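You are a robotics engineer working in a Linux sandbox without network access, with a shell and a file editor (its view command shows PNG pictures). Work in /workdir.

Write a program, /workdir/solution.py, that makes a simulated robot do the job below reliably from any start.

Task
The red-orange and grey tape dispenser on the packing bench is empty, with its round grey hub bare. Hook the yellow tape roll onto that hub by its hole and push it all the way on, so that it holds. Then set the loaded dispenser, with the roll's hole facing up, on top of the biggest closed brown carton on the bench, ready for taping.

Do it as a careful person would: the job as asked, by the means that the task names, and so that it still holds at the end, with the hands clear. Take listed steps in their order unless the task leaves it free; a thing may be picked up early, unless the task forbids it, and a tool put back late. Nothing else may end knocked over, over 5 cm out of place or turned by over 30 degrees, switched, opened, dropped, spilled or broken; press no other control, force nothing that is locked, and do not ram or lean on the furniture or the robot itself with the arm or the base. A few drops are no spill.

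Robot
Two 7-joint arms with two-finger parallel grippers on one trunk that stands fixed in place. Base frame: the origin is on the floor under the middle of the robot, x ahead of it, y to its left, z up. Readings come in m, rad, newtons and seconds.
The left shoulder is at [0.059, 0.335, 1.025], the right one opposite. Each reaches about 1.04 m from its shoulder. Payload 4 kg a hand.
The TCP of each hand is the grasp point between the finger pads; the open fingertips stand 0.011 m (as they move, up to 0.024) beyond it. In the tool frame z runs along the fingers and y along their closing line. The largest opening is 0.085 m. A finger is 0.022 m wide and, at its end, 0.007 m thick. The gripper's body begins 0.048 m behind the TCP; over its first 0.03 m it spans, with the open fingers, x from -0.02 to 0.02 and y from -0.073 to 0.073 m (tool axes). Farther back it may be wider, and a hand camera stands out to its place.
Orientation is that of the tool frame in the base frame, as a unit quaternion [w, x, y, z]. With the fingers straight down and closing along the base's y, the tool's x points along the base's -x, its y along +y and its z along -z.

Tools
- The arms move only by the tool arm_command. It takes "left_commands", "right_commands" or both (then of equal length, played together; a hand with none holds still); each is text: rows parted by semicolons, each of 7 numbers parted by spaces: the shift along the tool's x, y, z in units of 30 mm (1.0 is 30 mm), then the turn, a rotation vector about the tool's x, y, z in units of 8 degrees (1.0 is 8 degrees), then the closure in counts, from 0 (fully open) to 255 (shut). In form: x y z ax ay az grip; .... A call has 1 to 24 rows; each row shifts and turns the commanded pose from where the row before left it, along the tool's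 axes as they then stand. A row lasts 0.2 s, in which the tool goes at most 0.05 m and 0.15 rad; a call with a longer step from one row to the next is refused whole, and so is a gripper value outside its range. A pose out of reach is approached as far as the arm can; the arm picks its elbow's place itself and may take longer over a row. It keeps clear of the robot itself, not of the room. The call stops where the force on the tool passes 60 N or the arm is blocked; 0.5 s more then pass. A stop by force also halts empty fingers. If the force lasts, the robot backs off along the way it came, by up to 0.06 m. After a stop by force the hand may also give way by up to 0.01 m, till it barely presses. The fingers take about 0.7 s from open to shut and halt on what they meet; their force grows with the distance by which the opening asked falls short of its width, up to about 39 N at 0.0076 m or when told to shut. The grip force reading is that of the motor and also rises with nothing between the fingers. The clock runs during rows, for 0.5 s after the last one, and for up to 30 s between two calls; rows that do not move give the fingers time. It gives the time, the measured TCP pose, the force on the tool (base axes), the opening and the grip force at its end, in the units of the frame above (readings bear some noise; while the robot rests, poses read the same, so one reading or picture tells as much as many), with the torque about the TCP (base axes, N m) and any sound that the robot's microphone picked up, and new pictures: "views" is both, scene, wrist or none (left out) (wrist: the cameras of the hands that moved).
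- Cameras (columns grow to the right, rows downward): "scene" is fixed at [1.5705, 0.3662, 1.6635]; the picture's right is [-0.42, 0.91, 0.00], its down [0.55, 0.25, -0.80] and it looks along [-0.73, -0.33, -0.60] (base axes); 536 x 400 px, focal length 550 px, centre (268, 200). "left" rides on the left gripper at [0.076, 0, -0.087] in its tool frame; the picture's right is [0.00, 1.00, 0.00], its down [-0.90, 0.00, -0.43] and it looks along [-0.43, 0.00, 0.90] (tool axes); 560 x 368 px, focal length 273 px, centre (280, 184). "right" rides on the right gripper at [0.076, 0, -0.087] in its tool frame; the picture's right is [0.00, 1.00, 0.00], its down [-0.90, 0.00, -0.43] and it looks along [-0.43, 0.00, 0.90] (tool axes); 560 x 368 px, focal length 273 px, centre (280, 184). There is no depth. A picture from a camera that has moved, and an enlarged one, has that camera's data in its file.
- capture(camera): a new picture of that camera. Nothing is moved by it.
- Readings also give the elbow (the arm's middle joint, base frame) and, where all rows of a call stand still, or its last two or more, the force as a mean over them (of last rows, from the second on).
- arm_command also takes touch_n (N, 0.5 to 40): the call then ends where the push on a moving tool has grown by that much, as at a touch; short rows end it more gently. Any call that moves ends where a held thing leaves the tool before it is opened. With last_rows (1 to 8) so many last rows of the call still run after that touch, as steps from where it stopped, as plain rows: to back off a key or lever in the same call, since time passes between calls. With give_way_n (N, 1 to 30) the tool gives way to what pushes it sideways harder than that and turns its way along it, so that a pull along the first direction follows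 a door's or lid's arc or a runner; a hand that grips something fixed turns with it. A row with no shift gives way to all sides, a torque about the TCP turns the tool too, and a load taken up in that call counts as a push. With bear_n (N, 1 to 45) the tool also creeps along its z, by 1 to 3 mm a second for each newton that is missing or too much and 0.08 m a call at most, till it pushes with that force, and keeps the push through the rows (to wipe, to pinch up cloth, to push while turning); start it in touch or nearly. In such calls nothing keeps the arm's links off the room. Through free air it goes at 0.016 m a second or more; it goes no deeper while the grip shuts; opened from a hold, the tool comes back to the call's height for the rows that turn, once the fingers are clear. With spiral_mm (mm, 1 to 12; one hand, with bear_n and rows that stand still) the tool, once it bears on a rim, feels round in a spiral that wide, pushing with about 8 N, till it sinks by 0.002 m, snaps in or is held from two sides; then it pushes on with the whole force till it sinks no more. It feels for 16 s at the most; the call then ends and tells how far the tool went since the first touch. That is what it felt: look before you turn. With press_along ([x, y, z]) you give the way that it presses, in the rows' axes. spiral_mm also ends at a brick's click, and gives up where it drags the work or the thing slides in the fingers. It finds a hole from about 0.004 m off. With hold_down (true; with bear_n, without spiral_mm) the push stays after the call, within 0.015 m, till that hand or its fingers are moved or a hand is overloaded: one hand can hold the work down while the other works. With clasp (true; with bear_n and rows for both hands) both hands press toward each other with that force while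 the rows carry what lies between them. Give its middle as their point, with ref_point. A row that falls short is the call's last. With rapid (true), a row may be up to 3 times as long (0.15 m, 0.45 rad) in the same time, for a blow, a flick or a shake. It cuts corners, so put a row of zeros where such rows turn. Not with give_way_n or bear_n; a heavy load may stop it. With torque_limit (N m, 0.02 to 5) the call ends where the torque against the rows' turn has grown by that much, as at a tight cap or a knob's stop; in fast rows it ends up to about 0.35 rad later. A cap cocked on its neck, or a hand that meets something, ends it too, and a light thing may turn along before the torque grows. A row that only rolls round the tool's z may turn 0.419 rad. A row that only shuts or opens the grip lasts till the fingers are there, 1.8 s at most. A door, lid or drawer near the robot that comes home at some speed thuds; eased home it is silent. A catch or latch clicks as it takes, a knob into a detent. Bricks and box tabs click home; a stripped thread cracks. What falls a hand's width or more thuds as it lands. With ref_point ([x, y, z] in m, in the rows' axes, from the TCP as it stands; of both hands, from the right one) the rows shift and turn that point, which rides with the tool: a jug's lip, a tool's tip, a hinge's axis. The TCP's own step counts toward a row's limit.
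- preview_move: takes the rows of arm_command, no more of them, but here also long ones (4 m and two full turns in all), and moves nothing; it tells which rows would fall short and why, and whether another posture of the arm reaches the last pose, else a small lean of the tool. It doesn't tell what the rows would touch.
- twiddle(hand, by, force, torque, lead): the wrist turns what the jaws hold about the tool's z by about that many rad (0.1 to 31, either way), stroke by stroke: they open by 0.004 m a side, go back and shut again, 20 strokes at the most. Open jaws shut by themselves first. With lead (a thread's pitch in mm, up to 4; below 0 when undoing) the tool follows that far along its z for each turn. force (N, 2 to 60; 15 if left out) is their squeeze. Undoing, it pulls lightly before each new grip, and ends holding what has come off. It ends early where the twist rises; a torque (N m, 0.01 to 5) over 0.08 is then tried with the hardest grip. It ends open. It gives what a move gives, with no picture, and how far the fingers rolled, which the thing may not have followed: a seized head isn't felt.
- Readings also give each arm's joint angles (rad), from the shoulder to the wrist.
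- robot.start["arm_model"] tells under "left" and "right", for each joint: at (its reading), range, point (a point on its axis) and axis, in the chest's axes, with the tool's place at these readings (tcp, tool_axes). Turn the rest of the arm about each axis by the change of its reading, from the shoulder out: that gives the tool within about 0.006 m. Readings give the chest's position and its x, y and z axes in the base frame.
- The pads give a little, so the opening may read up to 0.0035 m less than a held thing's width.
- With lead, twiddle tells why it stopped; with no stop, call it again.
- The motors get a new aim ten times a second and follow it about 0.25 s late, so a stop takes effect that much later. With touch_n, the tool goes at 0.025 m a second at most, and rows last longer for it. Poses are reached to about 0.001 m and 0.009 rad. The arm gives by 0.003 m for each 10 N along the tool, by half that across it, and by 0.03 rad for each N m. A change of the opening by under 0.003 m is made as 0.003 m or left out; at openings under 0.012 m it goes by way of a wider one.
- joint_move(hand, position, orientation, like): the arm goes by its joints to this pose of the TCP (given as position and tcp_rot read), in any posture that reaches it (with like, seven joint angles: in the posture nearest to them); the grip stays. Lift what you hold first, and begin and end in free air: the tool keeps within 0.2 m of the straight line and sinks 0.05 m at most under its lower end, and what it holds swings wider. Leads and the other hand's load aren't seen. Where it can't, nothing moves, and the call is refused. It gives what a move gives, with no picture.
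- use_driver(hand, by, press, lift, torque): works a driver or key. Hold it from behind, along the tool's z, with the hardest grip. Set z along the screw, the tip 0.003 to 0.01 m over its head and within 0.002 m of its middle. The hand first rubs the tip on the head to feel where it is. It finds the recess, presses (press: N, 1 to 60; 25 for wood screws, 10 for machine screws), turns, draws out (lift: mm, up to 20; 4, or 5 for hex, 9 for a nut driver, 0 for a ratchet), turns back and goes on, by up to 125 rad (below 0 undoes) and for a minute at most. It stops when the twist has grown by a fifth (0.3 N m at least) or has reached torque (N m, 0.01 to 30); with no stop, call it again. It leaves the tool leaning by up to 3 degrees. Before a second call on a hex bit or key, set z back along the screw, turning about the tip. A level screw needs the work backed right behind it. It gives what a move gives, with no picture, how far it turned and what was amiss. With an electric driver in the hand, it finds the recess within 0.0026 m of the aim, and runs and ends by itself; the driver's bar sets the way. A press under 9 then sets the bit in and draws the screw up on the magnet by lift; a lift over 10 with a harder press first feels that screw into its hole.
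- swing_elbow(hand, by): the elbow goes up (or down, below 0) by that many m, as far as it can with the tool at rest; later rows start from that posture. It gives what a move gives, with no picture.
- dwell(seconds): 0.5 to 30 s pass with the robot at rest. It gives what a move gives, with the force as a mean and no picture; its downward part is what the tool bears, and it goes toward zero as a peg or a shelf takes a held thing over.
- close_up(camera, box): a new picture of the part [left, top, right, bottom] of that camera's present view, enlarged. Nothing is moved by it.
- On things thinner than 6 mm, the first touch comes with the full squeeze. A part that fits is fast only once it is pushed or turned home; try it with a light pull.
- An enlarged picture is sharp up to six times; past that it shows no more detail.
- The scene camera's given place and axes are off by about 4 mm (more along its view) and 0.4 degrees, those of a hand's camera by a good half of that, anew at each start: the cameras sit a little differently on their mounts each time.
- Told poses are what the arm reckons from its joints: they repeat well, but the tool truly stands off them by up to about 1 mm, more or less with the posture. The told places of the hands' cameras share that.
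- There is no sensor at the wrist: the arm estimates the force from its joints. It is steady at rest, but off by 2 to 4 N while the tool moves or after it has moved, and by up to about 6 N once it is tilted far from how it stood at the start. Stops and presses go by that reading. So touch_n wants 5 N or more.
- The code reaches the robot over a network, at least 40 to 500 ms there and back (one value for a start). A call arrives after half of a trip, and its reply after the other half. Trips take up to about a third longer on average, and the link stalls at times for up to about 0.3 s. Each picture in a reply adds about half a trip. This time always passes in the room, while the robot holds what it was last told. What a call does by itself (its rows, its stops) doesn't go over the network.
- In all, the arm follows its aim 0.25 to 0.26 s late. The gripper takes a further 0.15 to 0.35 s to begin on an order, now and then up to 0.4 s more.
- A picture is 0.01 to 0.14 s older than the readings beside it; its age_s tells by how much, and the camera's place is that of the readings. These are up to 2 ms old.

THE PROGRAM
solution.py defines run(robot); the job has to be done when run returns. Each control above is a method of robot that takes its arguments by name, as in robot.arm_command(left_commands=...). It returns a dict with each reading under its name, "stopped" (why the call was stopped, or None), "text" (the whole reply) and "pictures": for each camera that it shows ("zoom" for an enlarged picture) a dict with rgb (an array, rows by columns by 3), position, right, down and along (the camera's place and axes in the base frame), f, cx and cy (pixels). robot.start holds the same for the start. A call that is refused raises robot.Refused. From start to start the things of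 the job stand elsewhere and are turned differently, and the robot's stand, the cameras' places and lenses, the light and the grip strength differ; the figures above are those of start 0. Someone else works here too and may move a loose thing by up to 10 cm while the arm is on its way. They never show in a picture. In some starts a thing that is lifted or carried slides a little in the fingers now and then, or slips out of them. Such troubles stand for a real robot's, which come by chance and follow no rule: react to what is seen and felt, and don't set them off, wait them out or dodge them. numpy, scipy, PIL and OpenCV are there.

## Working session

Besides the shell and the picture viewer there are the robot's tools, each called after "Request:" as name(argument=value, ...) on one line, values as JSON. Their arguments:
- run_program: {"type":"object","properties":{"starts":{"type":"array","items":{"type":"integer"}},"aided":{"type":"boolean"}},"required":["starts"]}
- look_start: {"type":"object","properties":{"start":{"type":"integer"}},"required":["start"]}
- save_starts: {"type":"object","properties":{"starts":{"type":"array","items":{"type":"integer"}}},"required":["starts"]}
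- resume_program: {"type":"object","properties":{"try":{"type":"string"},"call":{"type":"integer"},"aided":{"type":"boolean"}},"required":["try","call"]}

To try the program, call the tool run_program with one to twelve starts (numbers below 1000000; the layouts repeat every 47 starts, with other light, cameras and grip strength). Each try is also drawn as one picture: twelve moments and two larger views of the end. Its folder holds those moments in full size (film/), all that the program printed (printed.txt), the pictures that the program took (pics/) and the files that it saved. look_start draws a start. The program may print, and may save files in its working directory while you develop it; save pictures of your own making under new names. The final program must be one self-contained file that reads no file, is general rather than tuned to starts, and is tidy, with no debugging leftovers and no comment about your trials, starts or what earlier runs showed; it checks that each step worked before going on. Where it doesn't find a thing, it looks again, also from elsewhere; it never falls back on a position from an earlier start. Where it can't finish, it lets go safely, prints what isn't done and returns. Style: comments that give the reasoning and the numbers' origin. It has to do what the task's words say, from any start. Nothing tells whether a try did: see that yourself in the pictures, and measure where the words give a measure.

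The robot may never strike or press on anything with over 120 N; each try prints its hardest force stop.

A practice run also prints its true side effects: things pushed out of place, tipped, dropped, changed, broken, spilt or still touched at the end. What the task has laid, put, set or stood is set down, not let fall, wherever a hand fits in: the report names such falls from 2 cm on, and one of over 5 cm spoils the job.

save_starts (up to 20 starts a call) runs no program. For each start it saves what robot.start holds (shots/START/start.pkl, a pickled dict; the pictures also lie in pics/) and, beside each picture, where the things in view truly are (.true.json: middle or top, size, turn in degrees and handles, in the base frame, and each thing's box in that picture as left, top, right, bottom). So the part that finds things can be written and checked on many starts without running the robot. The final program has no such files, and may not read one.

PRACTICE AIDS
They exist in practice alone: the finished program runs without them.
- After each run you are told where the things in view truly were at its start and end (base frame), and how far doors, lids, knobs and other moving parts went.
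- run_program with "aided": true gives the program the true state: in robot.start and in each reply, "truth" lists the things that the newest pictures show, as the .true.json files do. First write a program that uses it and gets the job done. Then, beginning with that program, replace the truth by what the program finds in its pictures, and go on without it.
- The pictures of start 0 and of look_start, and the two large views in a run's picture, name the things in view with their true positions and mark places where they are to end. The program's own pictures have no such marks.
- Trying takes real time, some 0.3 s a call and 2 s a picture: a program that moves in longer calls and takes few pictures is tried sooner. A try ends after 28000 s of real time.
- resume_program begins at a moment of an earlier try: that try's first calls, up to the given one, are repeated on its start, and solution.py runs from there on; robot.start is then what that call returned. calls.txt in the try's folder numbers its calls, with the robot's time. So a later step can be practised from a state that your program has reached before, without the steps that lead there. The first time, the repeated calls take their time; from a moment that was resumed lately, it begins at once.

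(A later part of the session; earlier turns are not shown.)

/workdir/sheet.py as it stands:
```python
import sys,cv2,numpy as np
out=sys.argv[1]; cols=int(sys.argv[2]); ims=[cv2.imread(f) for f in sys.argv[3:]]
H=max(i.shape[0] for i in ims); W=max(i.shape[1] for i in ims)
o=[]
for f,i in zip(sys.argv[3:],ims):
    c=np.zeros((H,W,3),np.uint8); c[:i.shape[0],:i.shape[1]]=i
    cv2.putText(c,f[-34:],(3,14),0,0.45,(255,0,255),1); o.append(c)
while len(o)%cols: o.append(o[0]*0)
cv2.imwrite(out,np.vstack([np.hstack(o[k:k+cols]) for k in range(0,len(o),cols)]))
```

Request:
run_program(starts=[0,2], aided=true)

```text
start 0: the program ran to its end; ended at 100 s after 51 calls; force stops 0; side effects: none; picture: runs/011_start0/film.png
truly, at the start (base frame, m): dispenser hub middle [0.86, 0.073, 0.743], turned to -0.0 degrees (shut 0.0, open 360.0); tape dispenser middle [0.852, 0.053, 0.749], turned -169.0 degrees; big carton middle [0.838, -0.158, 0.775], turned -161.0 degrees; wide tape roll middle [0.72, 0.23, 0.74], turned -90.0 degrees
truly, at the end (base frame, m): dispenser hub middle [0.862, -0.152, 0.873], turned to -3.7 degrees (shut 0.0, open 360.0); tape dispenser middle [0.848, -0.169, 0.879], turned 174.0 degrees; big carton middle [0.838, -0.158, 0.775], turned -161.0 degrees; packing carton front flap middle [0.92, 0.415, 0.87], turned to 6.0 degrees (shut -90.0, open 60.0); wide tape roll middle [0.862, -0.152, 0.873], turned -123.0 degrees; packing carton right flap middle [0.98, 0.331, 0.866], turned to 5.0 degrees (shut -90.0, open 60.0)
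truly, parts that move: dispenser hub turns from 0 (shut) to 360 (open) degrees: -0 at the start, -8 to 0.5 on the way, -3.7 at the end; packing carton front flap turns from -90 (shut) to 60 (open) degrees: 6 at the start, 6 to 6 on the way, 6 at the end; packing carton right flap turns from -90 (shut) to 60 (open) degrees: 5 at the start, 5 to 5 on the way, 5 at the end; packing carton left flap turns from -90 (shut) to 60 (open) degrees: 7 at the start, 7 to 7 on the way, 7 at the end; parcel scale tare button slides from 0 (shut) to 2 (open) mm: -0 at the start, -0 to -0 on the way, -0 at the end; sheet end turns from -120 (shut) to 120 (open) degrees: 0 at the start, 0 to 0 on the way, 0 at the end
ne roll=[0.849, -0.152, 0.894]/-126.0/0 dispenser=[0.835, -0.167, 0.9]/169.0/0 carton=[0.838, -0.158, 0.775]/-161.0/0
      ! taken
      fit [41] big carton q0.66 [ 0.8494 -0.1627  0.71  ] yaw 19 tilt 0.0 err [11.4 -4.7 -0. ]
== set_down
[42] t90.2 right arm_c r2  p[0.847, -0.113, 0.9217] F[2.2, -0.7, -3.0] w0.0323 q[0.4, 0.9, 0.2, 1.2, -0.2, 0.3, 0.0]
[43] t92.3 right arm_c r10 {'touch_n': 7.0} p[0.8481, -0.1132, 0.9121] F[5.3, -0.1, 0.9] w0.0328 q[0.4, 0.9, 0.2, 1.2, -0.2, 0.3, 0.0]
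      ! stopped in row 8 (right hand): the force on the tool changed by as much as was asked; the commanded pose now lies on the row's line, as far along as the tool got
== let_go
[44] t93.5 right arm_c r1  p[0.8468, -0.1133, 0.9123] F[3.6, 0.0, 1.2] w0.0547 q[0.4, 0.9, 0.2, 1.2, -0.2, 0.3, 0.0]
[45] t94.8 right arm_c r4  p[0.8474, -0.1125, 0.9727] F[1.8, 0.3, 0.6] w0.0547 q[0.4, 0.8, 0.2, 1.1, -0.2, 0.4, 0.0]
== stand_back
[46] t96.0 right arm_c r1  p[0.8472, -0.1124, 0.9716] F[1.9, 0.4, 0.8] w0.0768 q[0.4, 0.8, 0.2, 1.1, -0.2, 0.4, 0.0]
[47] t98.7 right arm_c r10  p[0.5794, -0.3796, 1.0624] F[2.4, 0.4, 0.4] w0.0768 q[-0.6, 0.2, -0.4, 1.9, -0.5, 0.6, 0.9]
[48] t99.9 right arm_c r1  p[0.5799, -0.3792, 1.0624] F[1.9, -0.1, 0.8] w0.0851 q[-0.6, 0.2, -0.4, 1.9, -0.5, 0.6, 0.9]
== survey
[49] capture scene roll=[0.862, -0.152, 0.873]/-123.0/0 dispenser=[0.848, -0.169, 0.879]/174.0/0 carton=[0.838, -0.158, 0.775]/-161.0/0
      ! taken
[50] capture left roll=[0.862, -0.152, 0.873]/-123.0/0 dispenser=[0.848, -0.169, 0.879]/174.0/0 carton=[0.838, -0.158, 0.775]/-161.0/0
      ! taken
[51] capture right roll=[0.862, -0.152, 0.873]/-123.0/0 dispenser=[0.848, -0.169, 0.879]/174.0/0 carton=[0.838, -0.158, 0.775]/-161.0/0
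      ! taken
      find [49] big carton q0.54 [ 0.8486 -0.1633  0.71  ] yaw 19 tilt 0.0 err [10.6 -5.3 -0. ]
      find [50] big carton q0.55 [1.0069 0.4437 0.71  ] yaw 21 tilt 0.0 err [168.9 601.7   0. ]
      find [51] big carton q0.72 [ 0.8365 -0.1625  0.71  ] yaw 18 tilt 0.0 err [-1.5 -4.5 -0. ]
      find [49] loaded dispenser q0.50 [ 0.7508 -0.2566  0.71  ] yaw 174 tilt 0.0 err [-111.2 -104.6 -130. ]
      find [51] loaded dispenser q0.28 [ 0.978  -0.0682  0.71  ] yaw 179 tilt 0.0 err [ 116.    83.8 -130. ]
      find [49] loaded dispenser q0.72 [ 0.8692 -0.1583  0.838 ] yaw 172 tilt 0.0 err [ 7.2 -6.3 -2. ]
      find [51] loaded dispenser q0.60 [ 0.8631 -0.1477  0.838 ] yaw 175 tilt 0.0 err [ 1.1  4.3 -2. ]
Done: the loaded dispenser stands on the big carton.

start 2: the program ran to its end; ended at 154 s after 73 calls; force stops 0; side effects: packing carton right was changed; packing carton back was changed; dispenser hub is still touched; dispenser roll is still touched; picture: runs/011_start2/film.png
truly, at the start (base frame, m): dispenser hub middle [0.643, 0.074, 0.743], turned to -0.0 degrees (shut 0.0, open 360.0); tape dispenser middle [0.648, 0.053, 0.749], turned -134.0 degrees; big carton middle [0.832, -0.19, 0.775], turned -116.0 degrees
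truly, at the end (base frame, m): dispenser hub middle [0.84, -0.166, 0.884], turned to 94.1 degrees (shut 0.0, open 360.0); tape dispenser middle [0.819, -0.162, 0.89], turned 112.0 degrees; big carton middle [0.832, -0.19, 0.775], turned -116.0 degrees; wide tape roll middle [0.84, -0.166, 0.884], turned -130.0 degrees; paper strip middle [1.065, -0.117, 0.711], its own corners [[1.045, -0.113, 0.71], [1.082, -0.127, 0.71], [1.085, -0.122, 0.71], [1.048, -0.107, 0.71]], 100% lying open; small carton middle [1.174, -0.097, 0.755], turned -90.0 degrees; fragile label middle [1.151, -0.236, 0.713], turned -79.0 degrees; sheet end middle [1.172, -0.191, 0.712], turned to 0.0 degrees (shut -120.0, open 120.0); small carton middle [1.17, 0.022, 0.755], turned -91.0 degrees; sheet end middle [1.182, -0.194, 0.712], turned to 0.0 degrees (shut -120.0, open 120.0); label sheet middle [1.189, -0.274, 0.712], turned -79.0 degrees; label sheet middle [1.188, -0.279, 0.712], turned -86.0 degrees; fragile label middle [1.169, -0.325, 0.713], turned -79.0 degrees; sheet end middle [1.222, -0.191, 0.711], turned to 0.0 degrees (shut -120.0, open 120.0); sheet end middle [1.225, -0.181, 0.71], turned to -0.0 degrees (shut -120.0, open 120.0); small carton middle [1.171, 0.134, 0.755], turned -91.0 degrees
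truly, parts that move: dispenser hub turns from 0 (shut) to 360 (open) degrees: -0 at the start, -22.9 to 94.1 on the way, 94.1 at the end; packing carton front flap turns from -90 (shut) to 60 (open) degrees: 6 at the start, 6 to 6 on the way, 6 at the end; packing carton right flap turns from -90 (shut) to 60 (open) degrees: 5 at the start, 5 to 37 on the way, 37 at the end; packing carton left flap turns from -90 (shut) to 60 (open) degrees: 7 at the start, 7 to 7.1 on the way, 7.1 at the end; packing carton back flap turns from -90 (shut) to 60 (open) degrees: 4 at the start, 4 to 60 on the way, 60 at the end; parcel scale tare button slides from 0 (shut) to 2 (open) mm: -0 at the start, -0 to -0 on the way, -0 at the end; sheet end turns from -120 (shut) to 120 (open) degrees: 0 at the start, 0 to 0 on the way, 0 at the end; sheet end turns from -120 (shut) to 120 (open) degrees: 0 at the start, 0 to 0 on the way, 0 at the end
  ] yaw 64 tilt 0.0 err [ 1.9 10.6 -0. ]
[65] t141.6 left arm_c r4  p[0.9647, 0.509, 1.0119] F[0.3, -1.4, -2.2] w0.0339 q[-0.1, 1.1, 0.3, 0.5, -0.2, 0.7, -0.0]
[66] t147.0 left arm_c r24  p[0.8617, -0.0741, 0.9958] F[0.9, -0.2, -1.2] w0.0339 q[0.5, 1.0, 0.2, 0.6, -0.1, 0.7, -0.0]
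[67] t148.2 left arm_c r2  p[0.8529, -0.1232, 0.9931] F[-2.1, 0.4, -2.8] w0.0339 q[0.6, 1.1, 0.2, 0.5, -0.1, 0.8, -0.0]
[68] t149.4 left arm_c r3  p[0.8525, -0.1242, 0.9189] F[-1.8, -0.6, -1.5] w0.0339 q[0.6, 1.1, 0.2, 0.6, -0.1, 0.6, -0.0]
[69] capture left roll=[0.84, -0.164, 0.887]/-134.0/2 dispenser=[0.819, -0.158, 0.893]/108.0/2 carton=[0.832, -0.19, 0.775]/-116.0/0
      ! taken
      fit [69] loaded dispenser q0.00 [ 0.8395 -0.1649  0.8577] yaw -136 tilt 1.8 err [-1.4 -0.5  3.7]
      fit [69] loaded dispenser q0.00 [ 0.8395 -0.1648  0.8578] yaw -136 tilt 1.7 err [-1.5 -0.5  3.8]
Setback: the loaded dispenser doesn't sit in the fingers as it should
== stand_back
[70] t151.5 left arm_c r4  p[0.8528, -0.1225, 1.0026] F[0.6, 0.7, -0.7] w0.0339 q[0.6, 1.1, 0.2, 0.5, -0.1, 0.8, -0.0]
[71] t152.4 left arm_c r1  p[0.8486, -0.1227, 1.0061] F[-1.0, 0.7, -2.4] w0.0339 q[0.6, 1.1, 0.3, 0.5, -0.1, 0.8, -0.2]
[72] t153.9 left arm_c r4  p[0.8503, -0.1255, 0.9204] F[-0.6, -0.5, -0.3] w0.0339 q[0.6, 1.2, 0.3, 0.6, -0.1, 0.6, -0.2]
[73] capture left roll=[0.84, -0.166, 0.885]/-130.0/1 dispenser=[0.819, -0.162, 0.891]/112.0/1 carton=[0.832, -0.19, 0.775]/-116.0/0
      ! taken
      fit [73] loaded dispenser q0.00 [ 0.8399 -0.1672  0.856 ] yaw -131 tilt 1.2 err [-0.7 -0.8  4. ]
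      fit [73] loaded dispenser q0.00 [ 0.8399 -0.1673  0.8559] yaw -131 tilt 1.4 err [-0.7 -0.8  3.9]
Traceback (most recent call last):
  File "solution.py", line 1076, in run
    try: _run(_Proxy(robot))
         ~~~~^^^^^^^^^^^^^^^
  File "solution.py", line 1015, in run
    job.stand_back()
    ~~~~~~~~~~~~~~^^
  File "solution.py", line 1070, in g
    print('==', name); _S['step'] = name; return f(*a, **k)
                                                 ~^^^^^^^^^
  File "solution.py", line 994, in stand_back
    self.carry(arm, arm.load.origin)
    ~~~~~~~~~~^^^^^^^^^^^^^^^^^^^^^^
  File "solution.py", line 877, in carry
    self.check_hold(arm, self.view(arm))
    ~~~~~~~~~~~~~~~^^^^^^^^^^^^^^^^^^^^^
  File "solution.py", line 783, in check_hold
    raise Setback(f"the {load.thing.name} doesn't sit in the fingers as it should")
<run_path>.Setback: the loaded dispenser doesn't sit in the fingers as it should
```

```bash
cd /workdir; grep -v '! taken' runs/011_start2/printed.txt | cut -c1-170 | head -120
```

```text
[1] t6.1 left joint r1  p[0.58, 0.3802, 1.0604] F[0.4, -1.2, 1.3] w0.0851 q[-0.8, 0.2, -0.6, 1.9, -0.5, 0.5, 0.9]
[2] t11.5 right joint r1  p[0.5801, -0.3805, 1.06] F[1.9, 0.6, -0.4] w0.0851 q[-0.8, 0.2, -0.6, 1.9, -0.4, 0.5, 0.8]
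== survey
[3] capture scene roll=[0.67, 0.28, 0.74]/-90.0/0 dispenser=[0.648, 0.053, 0.749]/-134.0/0 carton=[0.832, -0.19, 0.775]/-116.0/0
[4] capture left roll=[0.67, 0.28, 0.74]/-90.0/0 dispenser=[0.648, 0.053, 0.749]/-134.0/0 carton=[0.832, -0.19, 0.775]/-116.0/0
[5] capture right roll=[0.67, 0.28, 0.74]/-90.0/0 dispenser=[0.648, 0.053, 0.749]/-134.0/0 carton=[0.832, -0.19, 0.775]/-116.0/0
      find [3] big carton q0.97 [ 0.8339 -0.1794  0.71  ] yaw 64 tilt 0.0 err [ 1.9 10.6 -0. ]
      find [4] big carton q0.59 [0.9896 0.4579 0.71  ] yaw -1 tilt 0.0 err [157.6 647.9  -0. ]
      find [5] big carton q0.43 [ 0.8323 -0.1937  0.71  ] yaw 64 tilt 0.0 err [ 0.3 -3.7 -0. ]
      find [3] loaded dispenser q0.00 [0.6482 0.0881 0.71  ] yaw -135 tilt 0.0 err [ 5.2 14.1  0. ]
      find [4] loaded dispenser q0.00 [0.6444 0.0702 0.71  ] yaw -134 tilt 0.0 err [ 1.4 -3.8  0. ]
      find [5] loaded dispenser q0.00 [0.6377 0.0707 0.71  ] yaw -130 tilt 0.0 err [-5.3 -3.3  0. ]
      find [3] roll q0.70 [0.6731 0.2857 0.71  ] yaw 12 tilt 0.0 err [3.1 5.7 0. ]
      find [4] roll q0.94 [0.6714 0.2782 0.71  ] yaw -2 tilt 0.0 err [ 1.4 -1.8  0. ]
      find [3] dispenser q0.59 [0.6448 0.0819 0.71  ] yaw -137 tilt 0.0 err [1.8 7.9 0. ]
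      find [4] dispenser q0.83 [0.6434 0.0677 0.71  ] yaw -135 tilt 0.0 err [ 0.4 -6.3  0. ]
      find [5] dispenser q0.53 [0.6462 0.0709 0.71  ] yaw -135 tilt 0.0 err [ 3.2 -3.1  0. ]
== thread_roll
== take
[6] t30.1 left arm_c r7  p[0.6675, 0.3255, 0.8312] F[-1.7, 0.9, 0.8] w0.0851 q[0.0, 0.7, 0.0, 1.7, -0.1, 0.3, 0.1]
[7] t31.6 left arm_c r1  p[0.6671, 0.3252, 0.8311] F[-1.6, 0.6, 0.3] w0.0464 q[0.0, 0.7, 0.0, 1.7, -0.1, 0.3, 0.1]
[8] capture left roll=[0.67, 0.28, 0.74]/-90.0/0 dispenser=[0.648, 0.053, 0.749]/-134.0/0 carton=[0.832, -0.19, 0.775]/-116.0/0
      fit [8] roll q0.91 [0.6706 0.2781 0.71  ] yaw -58 tilt 0.0 err [ 0.6 -1.9  0. ]
[9] t33.4 left arm_c r2  p[0.6668, 0.3255, 0.812] F[-0.9, 0.3, 3.4] w0.0464 q[0.0, 0.7, 0.0, 1.7, -0.1, 0.2, 0.1]
[10] t36.4 left arm_c r11 {'touch_n': 7.0} p[0.6668, 0.3255, 0.7713] F[-0.5, -2.2, 2.4] w0.0464 q[-0.0, 0.8, -0.0, 1.8, -0.1, 0.1, 0.1]
[11] t38.4 left arm_c r1  p[0.6671, 0.3256, 0.7725] F[0.1, -0.9, 3.9] w0.023 q[0.0, 0.8, 0.0, 1.7, -0.1, 0.2, 0.1]
[12] t39.6 left arm_c r3  p[0.667, 0.3246, 0.7917] F[0.1, -0.1, -2.1] w0.023 q[0.0, 0.8, 0.0, 1.7, -0.1, 0.2, 0.1]
[13] t41.0 left arm_c r3  p[0.667, 0.3258, 0.8514] F[-0.1, 0.4, -1.7] w0.023 q[0.0, 0.7, 0.0, 1.7, -0.1, 0.3, 0.1]
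[14] t44.5 left arm_c r14  p[0.5838, 0.0047, 0.8725] F[-0.6, 0.3, -1.8] w0.0227 q[0.7, 0.6, 0.2, 1.6, -0.0, 0.4, -0.2]
[15] capture left roll=[0.571, -0.041, 0.839]/-110.0/3 dispenser=[0.648, 0.053, 0.749]/-134.0/0 carton=[0.832, -0.19, 0.775]/-116.0/0
      fit [15] roll q0.96 [ 0.5727 -0.0437  0.8119] yaw -80 tilt 3.3 err [ 0.2 -1.9  2.9]
      fit [15] roll q0.96 [ 0.5726 -0.0437  0.8119] yaw -82 tilt 3.3 err [ 0.1 -1.9  2.9]
      fit [15] dispenser q0.75 [0.6442 0.0744 0.7098] yaw -134 tilt 0.0 err [ 1.2  0.4 -0.2]
[16] t46.8 left arm_c r6  p[0.6589, 0.1214, 0.871] F[-0.3, -0.7, 0.4] w0.0227 q[0.3, 0.7, 0.0, 1.5, -0.0, 0.6, 0.1]
[17] capture left roll=[0.645, 0.077, 0.837]/-109.0/0 dispenser=[0.648, 0.053, 0.749]/-134.0/0 carton=[0.832, -0.19, 0.775]/-116.0/0
      fit [17] roll q0.97 [0.6455 0.0757 0.8097] yaw -83 tilt 0.0 err [ 0.4 -1.3  2.7]
      fit [17] roll q0.96 [0.6455 0.0757 0.8097] yaw -83 tilt 0.1 err [ 0.5 -1.2  2.7]
[18] t48.5 left arm_c r3  p[0.658, 0.1205, 0.8441] F[0.3, -0.7, 0.6] w0.0227 q[0.3, 0.7, 0.0, 1.5, -0.0, 0.5, 0.1]
[19] t52.5 left arm_c r20 {'touch_n': 7.0} p[0.6581, 0.1211, 0.8047] F[-1.0, -0.3, 1.5] w0.0227 q[0.3, 0.8, 0.0, 1.6, -0.0, 0.4, 0.1]
      ! stopped in row 17 (left hand): the force on the tool changed by as much as was asked; the commanded pose now lies on the row's line, as far along as the tool got
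[20] t53.4 left arm_c r1  p[0.6581, 0.1211, 0.8068] F[-1.0, 0.5, 0.1] w0.0227 q[0.3, 0.8, 0.0, 1.6, -0.0, 0.4, 0.1]
== let_go
[21] t54.7 left arm_c r1  p[0.6585, 0.1212, 0.8082] F[0.2, 0.3, 3.0] w0.0451 q[0.3, 0.8, 0.0, 1.6, -0.0, 0.4, 0.1]
[22] t56.1 left arm_c r4  p[0.6577, 0.1211, 0.8678] F[-0.5, 0.4, 1.4] w0.0451 q[0.3, 0.7, 0.0, 1.5, -0.0, 0.6, 0.1]
== push_home
[23] t57.6 left arm_c r3  p[0.6498, 0.0742, 0.8477] F[-0.3, 0.6, 1.4] w0.0451 q[0.6, 0.7, 0.3, 1.6, -0.1, 0.4, -0.3]
[24] t59.1 left arm_c r1  p[0.6492, 0.0731, 0.8475] F[-0.2, 0.6, 0.7] w0.0851 q[0.6, 0.7, 0.3, 1.6, -0.1, 0.4, -0.3]
[25] capture left roll=[0.644, 0.077, 0.742]/-109.0/0 dispenser=[0.649, 0.056, 0.749]/-135.0/0 carton=[0.832, -0.19, 0.775]/-116.0/0
      fit [25] roll q0.98 [0.6442 0.0758 0.7139] yaw -134 tilt 0.0 err [ 0.2 -1.2  1.9]
[26] t61.1 left arm_c r4  p[0.6492, 0.0753, 0.8012] F[-0.5, 0.3, 2.8] w0.0851 q[0.6, 0.8, 0.2, 1.6, -0.1, 0.3, -0.3]
[27] t63.4 left arm_c r8 {'touch_n': 7.0} p[0.6507, 0.0744, 0.7879] F[-1.8, -0.2, 3.4] w0.0851 q[0.6, 0.8, 0.2, 1.6, -0.1, 0.3, -0.3]
      ! heard: snap
      ! stopped in row 8 (left hand): the force on the tool changed by as much as was asked; the commanded pose now lies on the row's line, as far along as the tool got
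[28] t65.2 left arm_c r5  p[0.6498, 0.0745, 0.8475] F[-0.1, 1.0, 0.9] w0.0851 q[0.6, 0.7, 0.3, 1.6, -0.1, 0.4, -0.3]
== deliver
== take
[29] t68.3 left arm_c r10  p[0.5777, 0.3799, 1.0605] F[-0.5, -1.5, 2.2] w0.0851 q[-0.6, 0.2, -0.4, 1.9, -0.5, 0.5, 0.9]
[30] t71.8 right arm_c r14  p[0.6146, 0.1064, 0.8424] F[0.9, -0.9, 0.3] w0.0851 q[0.7, 0.8, 0.0, 1.4, 0.1, 0.4, -0.1]
[31] t73.2 right arm_c r1  p[0.6141, 0.1064, 0.8426] F[1.0, -0.9, 0.7] w0.0531 q[0.7, 0.8, 0.0, 1.4, 0.1, 0.4, -0.1]
[32] capture right roll=[0.644, 0.077, 0.743]/-109.0/0 dispenser=[0.649, 0.056, 0.749]/-135.0/0 carton=[0.832, -0.19, 0.775]/-116.0/0
      fit [32] loaded dispenser q0.59 [0.6432 0.075  0.71  ] yaw -134 tilt 0.0 err [-0.8 -2.   0. ]
[33] t75.1 right arm_c r2  p[0.6136, 0.1073, 0.8234] F[0.6, 0.1, 0.0] w0.0531 q[0.7, 0.9, 0.0, 1.4, 0.1, 0.3, -0.1]
[34] t77.9 right arm_c r11 {'touch_n': 7.0} p[0.6133, 0.1075, 0.7832] F[-0.6, 1.6, 0.2] w0.0531 q[0.7, 0.9, 0.0, 1.5, 0.1, 0.2, -0.2]
[35] t83.6 right arm_c r1  p[0.6132, 0.1071, 0.7842] F[-0.6, 1.4, 1.7] w0.0317 q[0.7, 0.9, 0.0, 1.5, 0.1, 0.2, -0.2]
[36] t84.9 right arm_c r3  p[0.6134, 0.1071, 0.8027] F[0.9, 0.9, -3.4] w0.0317 q[0.7, 0.9, 0.0, 1.5, 0.1, 0.3, -0.1]
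[37] t86.9 right arm_c r6  p[0.6128, 0.1064, 0.9326] F[1.9, 0.0, -4.7] w0.0317 q[0.7, 0.7, 0.0, 1.3, 0.1, 0.6, -0.1]
[38] t90.2 right arm_c r13  p[0.8203, -0.1255, 0.9361] F[1.0, -0.1, -3.0] w0.0317 q[0.2, 0.9, -0.0, 0.9, -0.0, 0.8, 0.1]
[39] capture right roll=[0.838, -0.164, 0.896]/-130.0/0 dispenser=[0.836, -0.185, 0.902]/-152.0/0 carton=[0.832, -0.19, 0.775]/-116.0/0
      fit [39] loaded dispenser q0.99 [ 0.8389 -0.1653  0.8574] yaw -152 tilt 0.7 err [ 1.  -1.8 -4.6]
      fit [39] loaded dispenser q0.99 [ 0.839  -0.1652  0.8575] yaw -152 tilt 0.9 err [ 1.  -1.7 -4.5]
[40] capture scene roll=[0.838, -0.164, 0.896]/-130.0/0 dispenser=[0.837, -0.185, 0.902]/-152.0/0 carton=[0.832, -0.19, 0.775]/-116.0/0
      fit [40] big carton q0.81 [ 0.8335 -0.18    0.71  ] yaw 64 tilt 0.0 err [ 1.5 10.   0. ]
== set_down
[41] t91.9 right arm_c r1  p[0.8209, -0.124, 0.9276] F[1.6, 0.0, -1.0] w0.0317 q[0.3, 0.9, 0.0, 0.9, -0.0, 0.8, 0.0]
[42] t94.7 right arm_c r10 {'touch_n': 7.0} p[0.8211, -0.1246, 0.9133] F[0.8, -1.0, 2.3] w0.0317 q[0.3, 0.9, 0.0, 1.0, -0.0, 0.7, 0.0]
      ! stopped in row 10 (right hand): the force on the tool changed by as much as was asked; the commanded pose now lies on the row's line, as far along as the tool got
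== let_go
[43] t96.2 right arm_c r1  p[0.8204, -0.1246, 0.9134] F[1.8, -0.3, 0.1] w0.0541 q[0.3, 0.9, 0.0, 1.0, -0.0, 0.8, 0.0]
[44] t97.8 right arm_c r5  p[0.8205, -0.1244, 0.973] F[1.5, 0.9, -0.4] w0.0541 q[0.3, 0.9, 0.0, 0.8, -0.0, 0.9, 0.0]
== stand_back
[45] t99.1 right arm_c r1  p[0.8206, -0.1242, 0.9729] F[1.7, 1.1, 0.1] w0.0762 q[0.3, 0.9, 0.0, 0.8, -0.0, 0.9, 0.0]
[46] t101.8 right arm_c r10  p[0.58, -0.3787, 1.0631] F[3.1, 0.2, 0.0] w0.0762 q[-0.6, 0.2, -0.4, 1.9, -0.5, 0.6, 0.9]
[47] t102.9 right arm_c r1  p[0.5798, -0.3788, 1.063] F[2.6, 0.5, 0.4] w0.0848 q[-0.6, 0.2, -0.4, 1.9, -0.5, 0.5, 0.9]
== survey
[48] capture scene roll=[0.838, -0.164, 0.873]/-131.0/0 dispenser=[0.838, -0.185, 0.879]/-147.0/0 carton=[0.832, -0.19, 0.775]/-116.0/0
[49] capture left roll=[0.838, -0.164, 0.873]/-131.0/0 dispenser=[0.838, -0.185, 0.879]/-147.0/0 carton=[0.832, -0.19, 0.775]/-116.0/0
[50] capture right roll=[0.838, -0.164, 0.873]/-131.0/0 dispenser=[0.838, -0.185, 0.879]/-147.0/0 carton=[0.832, -0.19, 0.775]/-116.0/0
      find [48] big carton q0.39 [ 0.854  -0.1368  0.71  ] yaw 64 tilt 0.0 err [22.  53.2  0. ]
      find [49] big carton q0.59 [0.9896 0.4583 0.71  ] yaw -1 tilt 0.0 err [157.6 648.3  -0. ]
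      find [50] big carton q0.33 [ 0.8336 -0.1927  0.71  ] yaw 63 tilt 0.0 err [ 1.6 -2.7 -0. ]
      find [48] loaded dispenser q0.52 [ 0.796  -0.2372  0.71  ] yaw -147 tilt 0.0 err [ -42.   -73.2 -130. ]
      find [50] loaded dispenser q0.38 [ 0.9494 -0.0866  0.71  ] yaw -124 tilt 0.0 err [ 111.4   77.4 -130. ]
      find [48] loaded dispenser q0.82 [ 0.8389 -0.1525  0.838 ] yaw -148 tilt 0.0 err [ 0.9 11.5 -2. ]
      find [50] loaded dispenser q0.43 [ 0.841  -0.1669  0.838 ] yaw -153 tilt 0.0 err [ 3.  -2.9 -2. ]
== deliver
== take
[51] t115.5 left arm_c r15  p[0.8508, -0.1108, 0.9683] F[-1.6, 0.3, 1.6] w0.0851 q[0.6, 1.0, 0.1, 0.8, -0.1, 0.5, 0.0]
[52] t117.7 left arm_c r1  p[0.8505, -0.1123, 0.9682] F[-0.9, 0.0, 1.0] w0.056 q[0.6, 1.0, 0.1, 0.8, -0.1, 0.5, 0.0]
[53] capture left roll=[0.838, -0.164, 0.873]/-131.0/0 dispenser=[0.838, -0.185, 0.879]/-147.0/0 carton=[0.832, -0.19, 0.775]/-116.0/0
      fit [53] loaded dispenser q0.76 [ 0.8393 -0.1665  0.838 ] yaw -147 tilt 0.0 err [ 1.3 -2.5 -2. ]
[54] t119.4 left arm_c r2  p[0.85, -0.1258, 0.948] F[-0.9, -0.9, 1.5] w0.056 q[0.6, 1.1, 0.2, 0.7, -0.1, 0.5, -0.0]
[55] t122.3 left arm_c r11 {'touch_n': 7.0} p[0.8503, -0.1256, 0.9084] F[0.9, -0.1, 2.0] w0.056 q[0.6, 1.1, 0.2, 0.8, -0.1, 0.4, -0.0]
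[56] t128.0 left arm_c r1  p[0.8496, -0.1261, 0.9089] F[-2.1, -1.6, 2.9] w0.0349 q[0.6, 1.1, 0.2, 0.8, -0.1, 0.4, -0.0]
[57] t129.2 left arm_c r3  p[0.8496, -0.1252, 0.9262] F[-0.3, -0.2, -3.1] w0.0349 q[0.6, 1.1, 0.2, 0.8, -0.1, 0.4, -0.0]
[58] t130.6 left arm_c r3  p[0.849, -0.1248, 0.9919] F[-1.7, 2.0, -3.0] w0.0346 q[0.6, 1.0, 0.2, 0.7, -0.1, 0.6, -0.0]
[59] t136.1 left arm_c r24  p[0.9571, 0.4587, 0.9992] F[-1.7, -1.4, -2.9] w0.0346 q[-0.0, 1.0, 0.2, 0.7, -0.2, 0.5, 0.0]
[60] t137.2 left arm_c r2  p[0.9664, 0.5073, 0.9987] F[-2.6, -1.8, -0.6] w0.0346 q[-0.1, 1.1, 0.3, 0.6, -0.2, 0.6, 0.0]
[61] t138.4 left arm_c r3  p[0.9649, 0.5084, 0.9111] F[1.6, 0.7, -0.9] w0.0339 q[-0.1, 1.2, 0.3, 0.7, -0.2, 0.5, 0.0]
[62] capture left roll=[0.982, 0.469, 0.88]/-94.0/4 dispenser=[0.998, 0.456, 0.887]/-95.0/4 carton=[0.832, -0.19, 0.775]/-116.0/0
      fit [62] loaded dispenser q0.96 [0.983  0.4686 0.8506] yaw -95 tilt 3.7 err [-1.  -1.1  3.6]
      fit [62] loaded dispenser q0.96 [0.9831 0.4686 0.8505] yaw -95 tilt 3.6 err [-0.9 -1.1  3.4]
[63] capture scene roll=[0.984, 0.47, 0.899]/-94.0/5 dispenser=[0.999, 0.455, 0.907]/-102.0/5 carton=[0.832, -0.19, 0.775]/-116.0/0
      fit [63] big carton q0.00 [0.9896 0.4583 0.71  ] yaw -1 tilt 0.0 err [157.6 648.3  -0. ]
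[64] capture scene roll=[0.985, 0.47, 0.9]/-94.0/5 dispenser=[0.998, 0.454, 0.907]/-106.0/6 carton=[0.832, -0.19, 0.775]/-116.0/0
      find [64] big carton q0.96 [ 0.8339 -0.1794  0.71  ] yaw 64 tilt 0.0 err [ 1.9 10.6 -0. ]
[65] t141.6 left arm_c r4  p[0.9647, 0.509, 1.0119] F[0.3, -1.4, -2.2] w0.0339 q[-0.1, 1.1, 0.3, 0.5, -0.2, 0.7, -0.0]
[66] t147.0 left arm_c r24  p[0.8617, -0.0741, 0.9958] F[0.9, -0.2, -1.2] w0.0339 q[0.5, 1.0, 0.2, 0.6, -0.1, 0.7, -0.0]
[67] t148.2 left arm_c r2  p[0.8529, -0.1232, 0.9931] F[-2.1, 0.4, -2.8] w0.0339 q[0.6, 1.1, 0.2, 0.5, -0.1, 0.8, -0.0]
[68] t149.4 left arm_c r3  p[0.8525, -0.1242, 0.9189] F[-1.8, -0.6, -1.5] w0.0339 q[0.6, 1.1, 0.2, 0.6, -0.1, 0.6, -0.0]
[69] capture left roll=[0.84, -0.164, 0.887]/-134.0/2 dispenser=[0.819, -0.158, 0.893]/108.0/2 carton=[0.832, -0.19, 0.775]/-116.0/0
```

View /workdir/runs/011_start2/film.png

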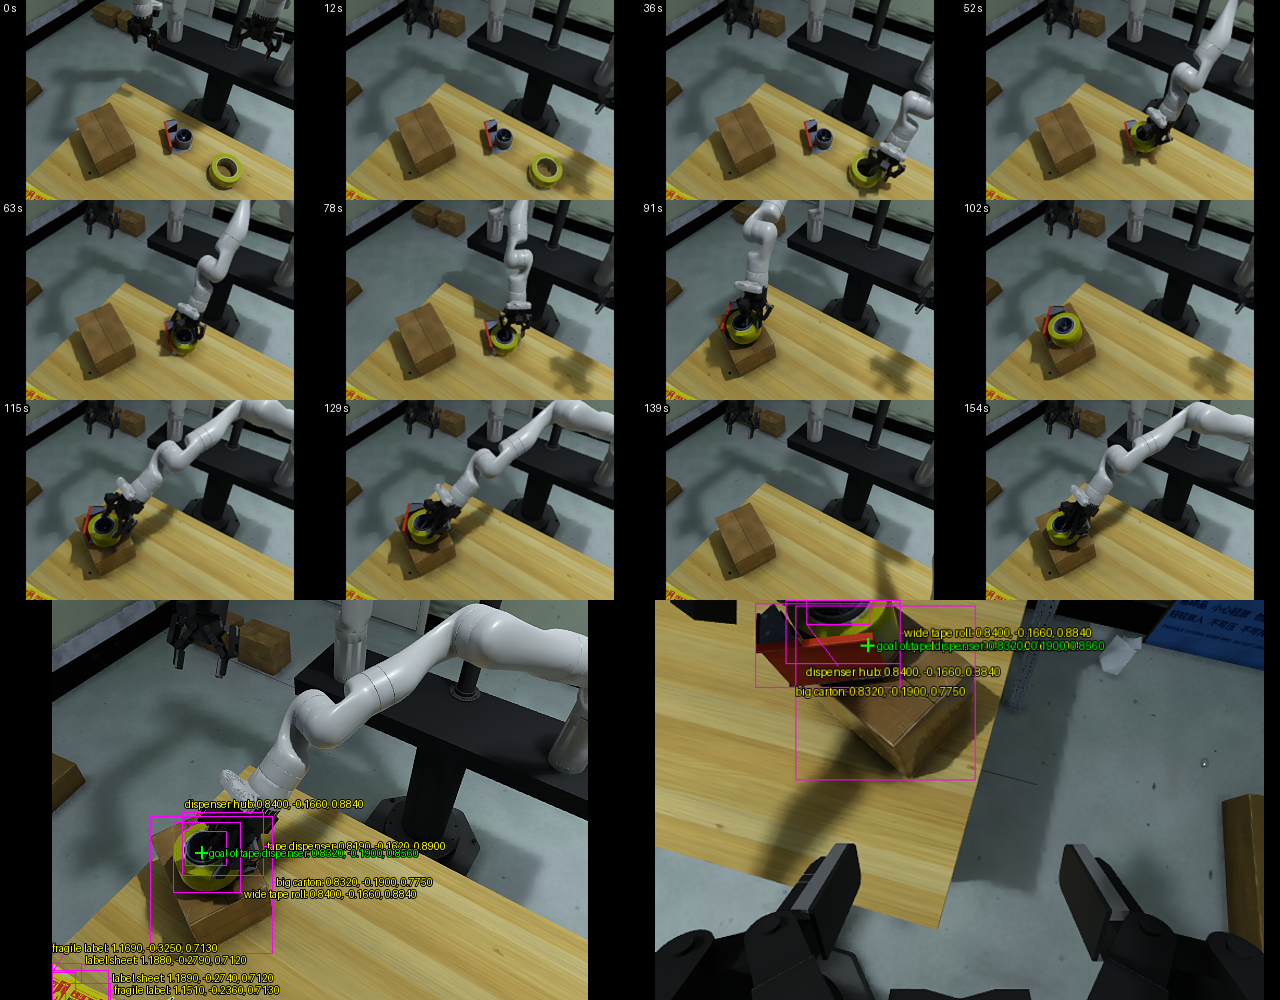

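```bash
cd /workdir; R=runs/011_start2/pics; python3 sheet.py v/a.png 3 $R/003_scene.png $R/004_left.png $R/005_right.png $R/015_left.png $R/032_right.png $R/039_right.png runs/011_start0/pics/004_left.png runs/011_start0/pics/005_right.png $R/050_right.png
```

```text
[ WARN:0@0.009] global loadsave.cpp:275 findDecoder imread_('runs/011_start2/pics/003_scene.png'): can't open/read file: check file path/integrity
[ WARN:0@0.010] global loadsave.cpp:275 findDecoder imread_('runs/011_start2/pics/004_left.png'): can't open/read file: check file path/integrity
[ WARN:0@0.010] global loadsave.cpp:275 findDecoder imread_('runs/011_start2/pics/005_right.png'): can't open/read file: check file path/integrity
[ WARN:0@0.010] global loadsave.cpp:275 findDecoder imread_('runs/011_start2/pics/015_left.png'): can't open/read file: check file path/integrity
[ WARN:0@0.010] global loadsave.cpp:275 findDecoder imread_('runs/011_start2/pics/032_right.png'): can't open/read file: check file path/integrity
[ WARN:0@0.010] global loadsave.cpp:275 findDecoder imread_('runs/011_start2/pics/039_right.png'): can't open/read file: check file path/integrity
[ WARN:0@0.010] global loadsave.cpp:275 findDecoder imread_('runs/011_start0/pics/004_left.png'): can't open/read file: check file path/integrity
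[ WARN:0@0.010] global loadsave.cpp:275 findDecoder imread_('runs/011_start0/pics/005_right.png'): can't open/read file: check file path/integrity
[ WARN:0@0.010] global loadsave.cpp:275 findDecoder imread_('runs/011_start2/pics/050_right.png'): can't open/read file: check file path/integrity
Traceback (most recent call last):
  File "/workdir/sheet.py", line 3, in <module>
    H=max(i.shape[0] for i in ims); W=max(i.shape[1] for i in ims)
  File "/workdir/sheet.py", line 3, in <genexpr>
    H=max(i.shape[0] for i in ims); W=max(i.shape[1] for i in ims)
          ^^^^^^^
AttributeError: 'NoneType' object has no attribute 'shape'
```

View /workdir/v/a.png

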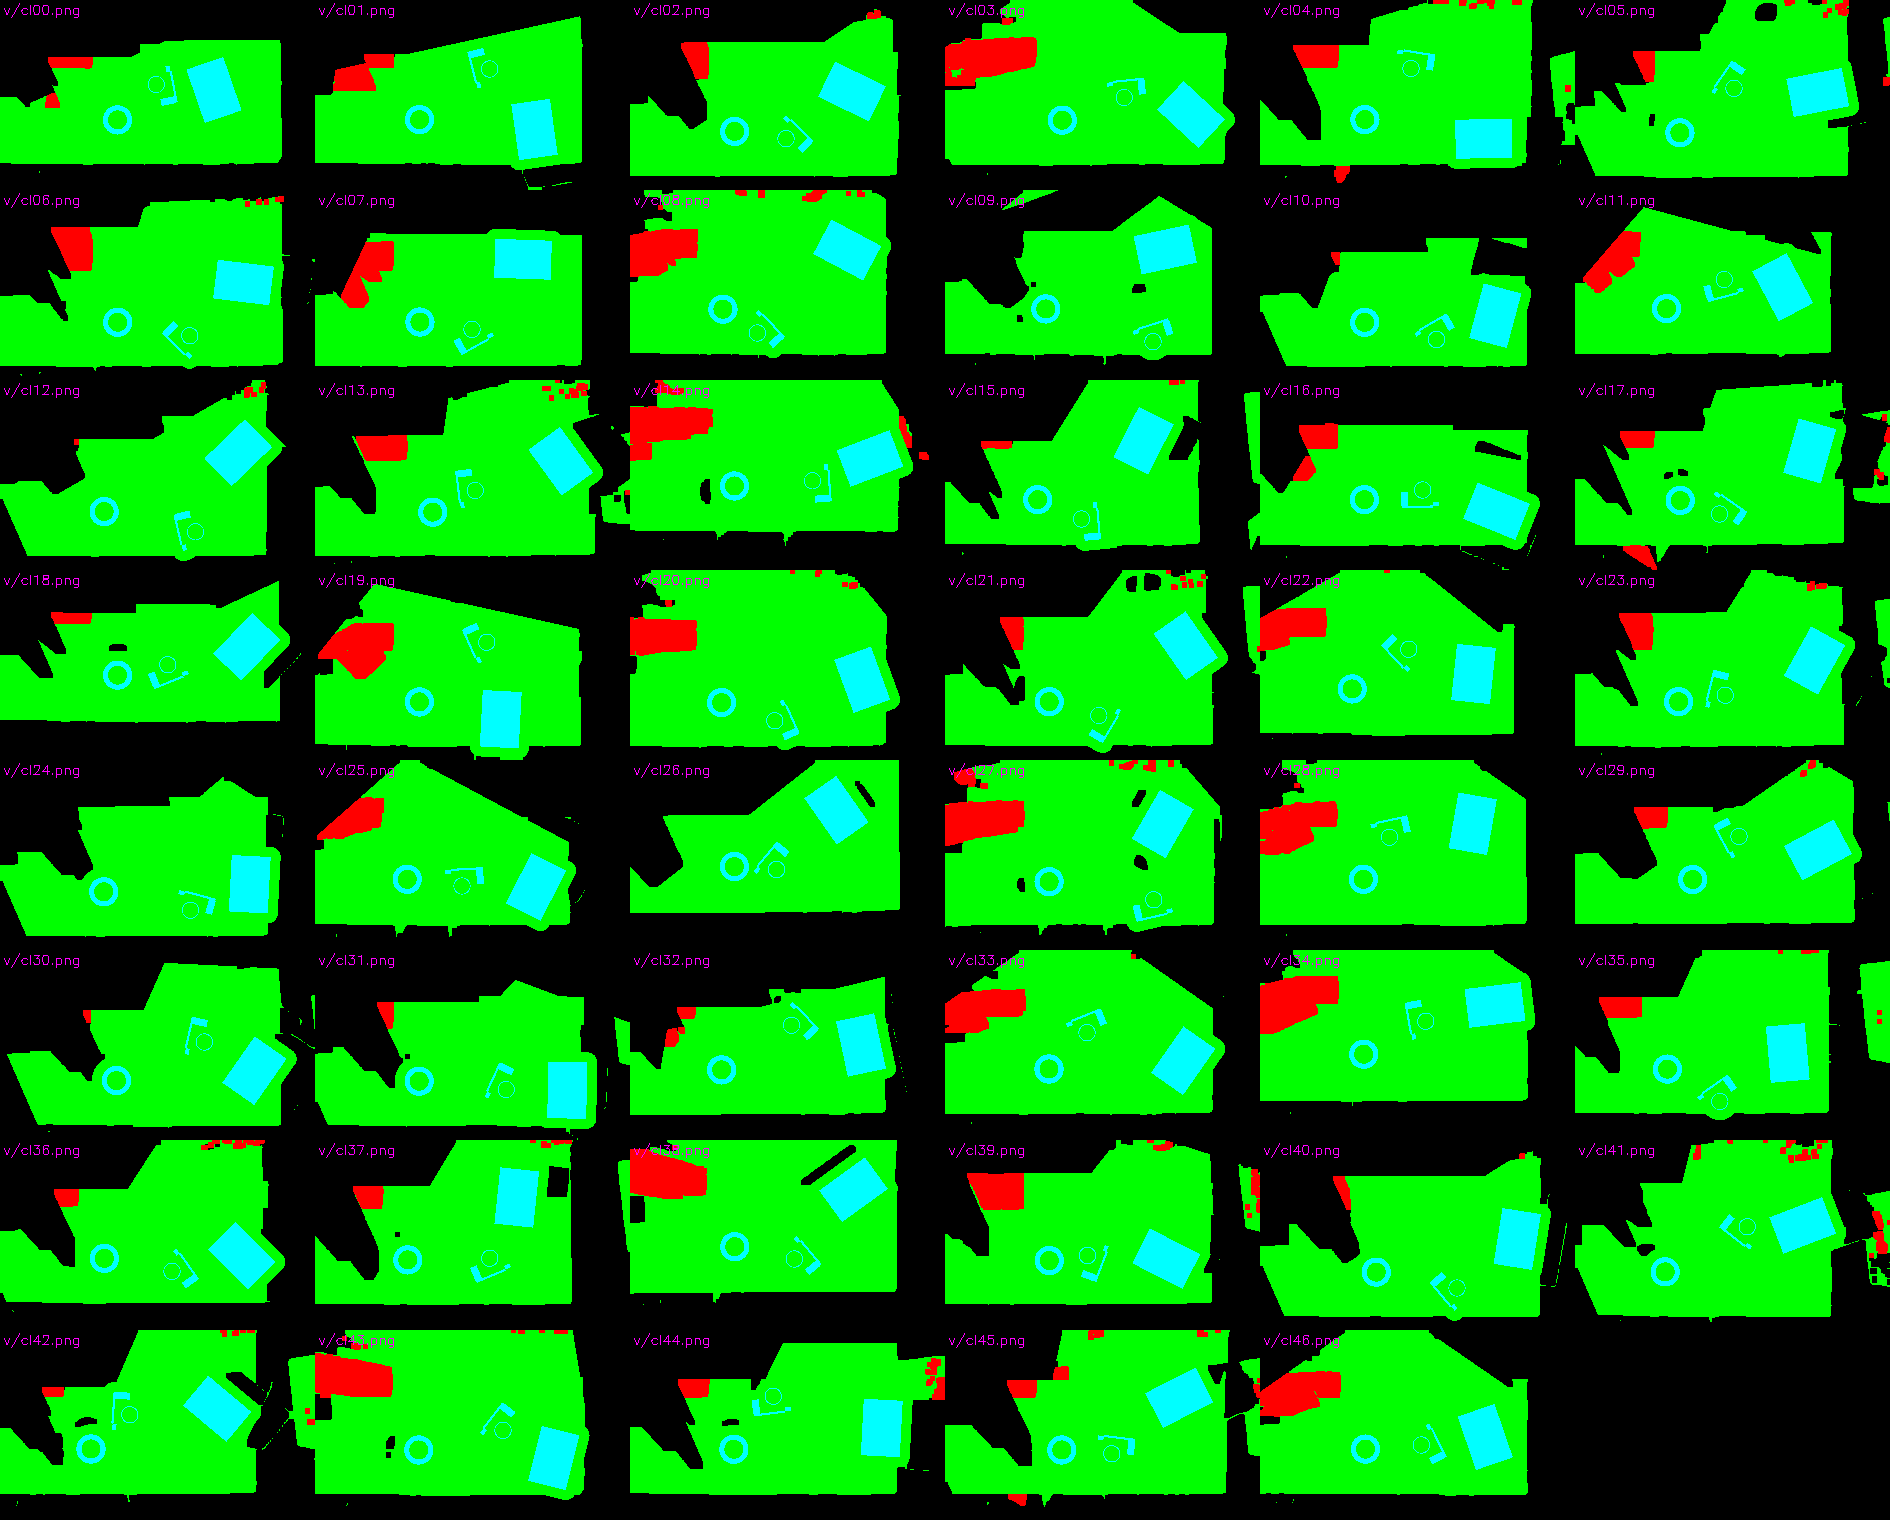

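```bash
cd /workdir; ls runs/011_start2/pics | grep png | tr '\n' ' '; ls runs/011_start0/pics | grep png | tr '\n' ' '; R=runs/011_start2/pics; F=($(ls $R/*.png | tail -n +4)); G=($(ls runs/011_start0/pics/*.png | tail -n +4)); python3 sheet.py v/a.png 3 ${F[0]} ${F[1]} ${F[2]} ${F[4]} ${F[7]} ${F[8]} ${G[1]} ${G[2]} ${F[12]}
```

```text
000_left.png 000_right.png 000_scene.png 005_scene.png 006_left.png 007_right.png 011_left.png 020_left.png 022_left.png 032_left.png 041_right.png 051_right.png 052_scene.png 062_scene.png 063_left.png 064_right.png 068_left.png 080_left.png 081_scene.png 082_scene.png 088_left.png 092_left.png 000_left.png 000_right.png 000_scene.png 005_scene.png 006_left.png 007_right.png 011_left.png 020_left.png 023_left.png 033_left.png 043_right.png 052_right.png 053_scene.png 063_scene.png 064_left.png 065_right.png 
```

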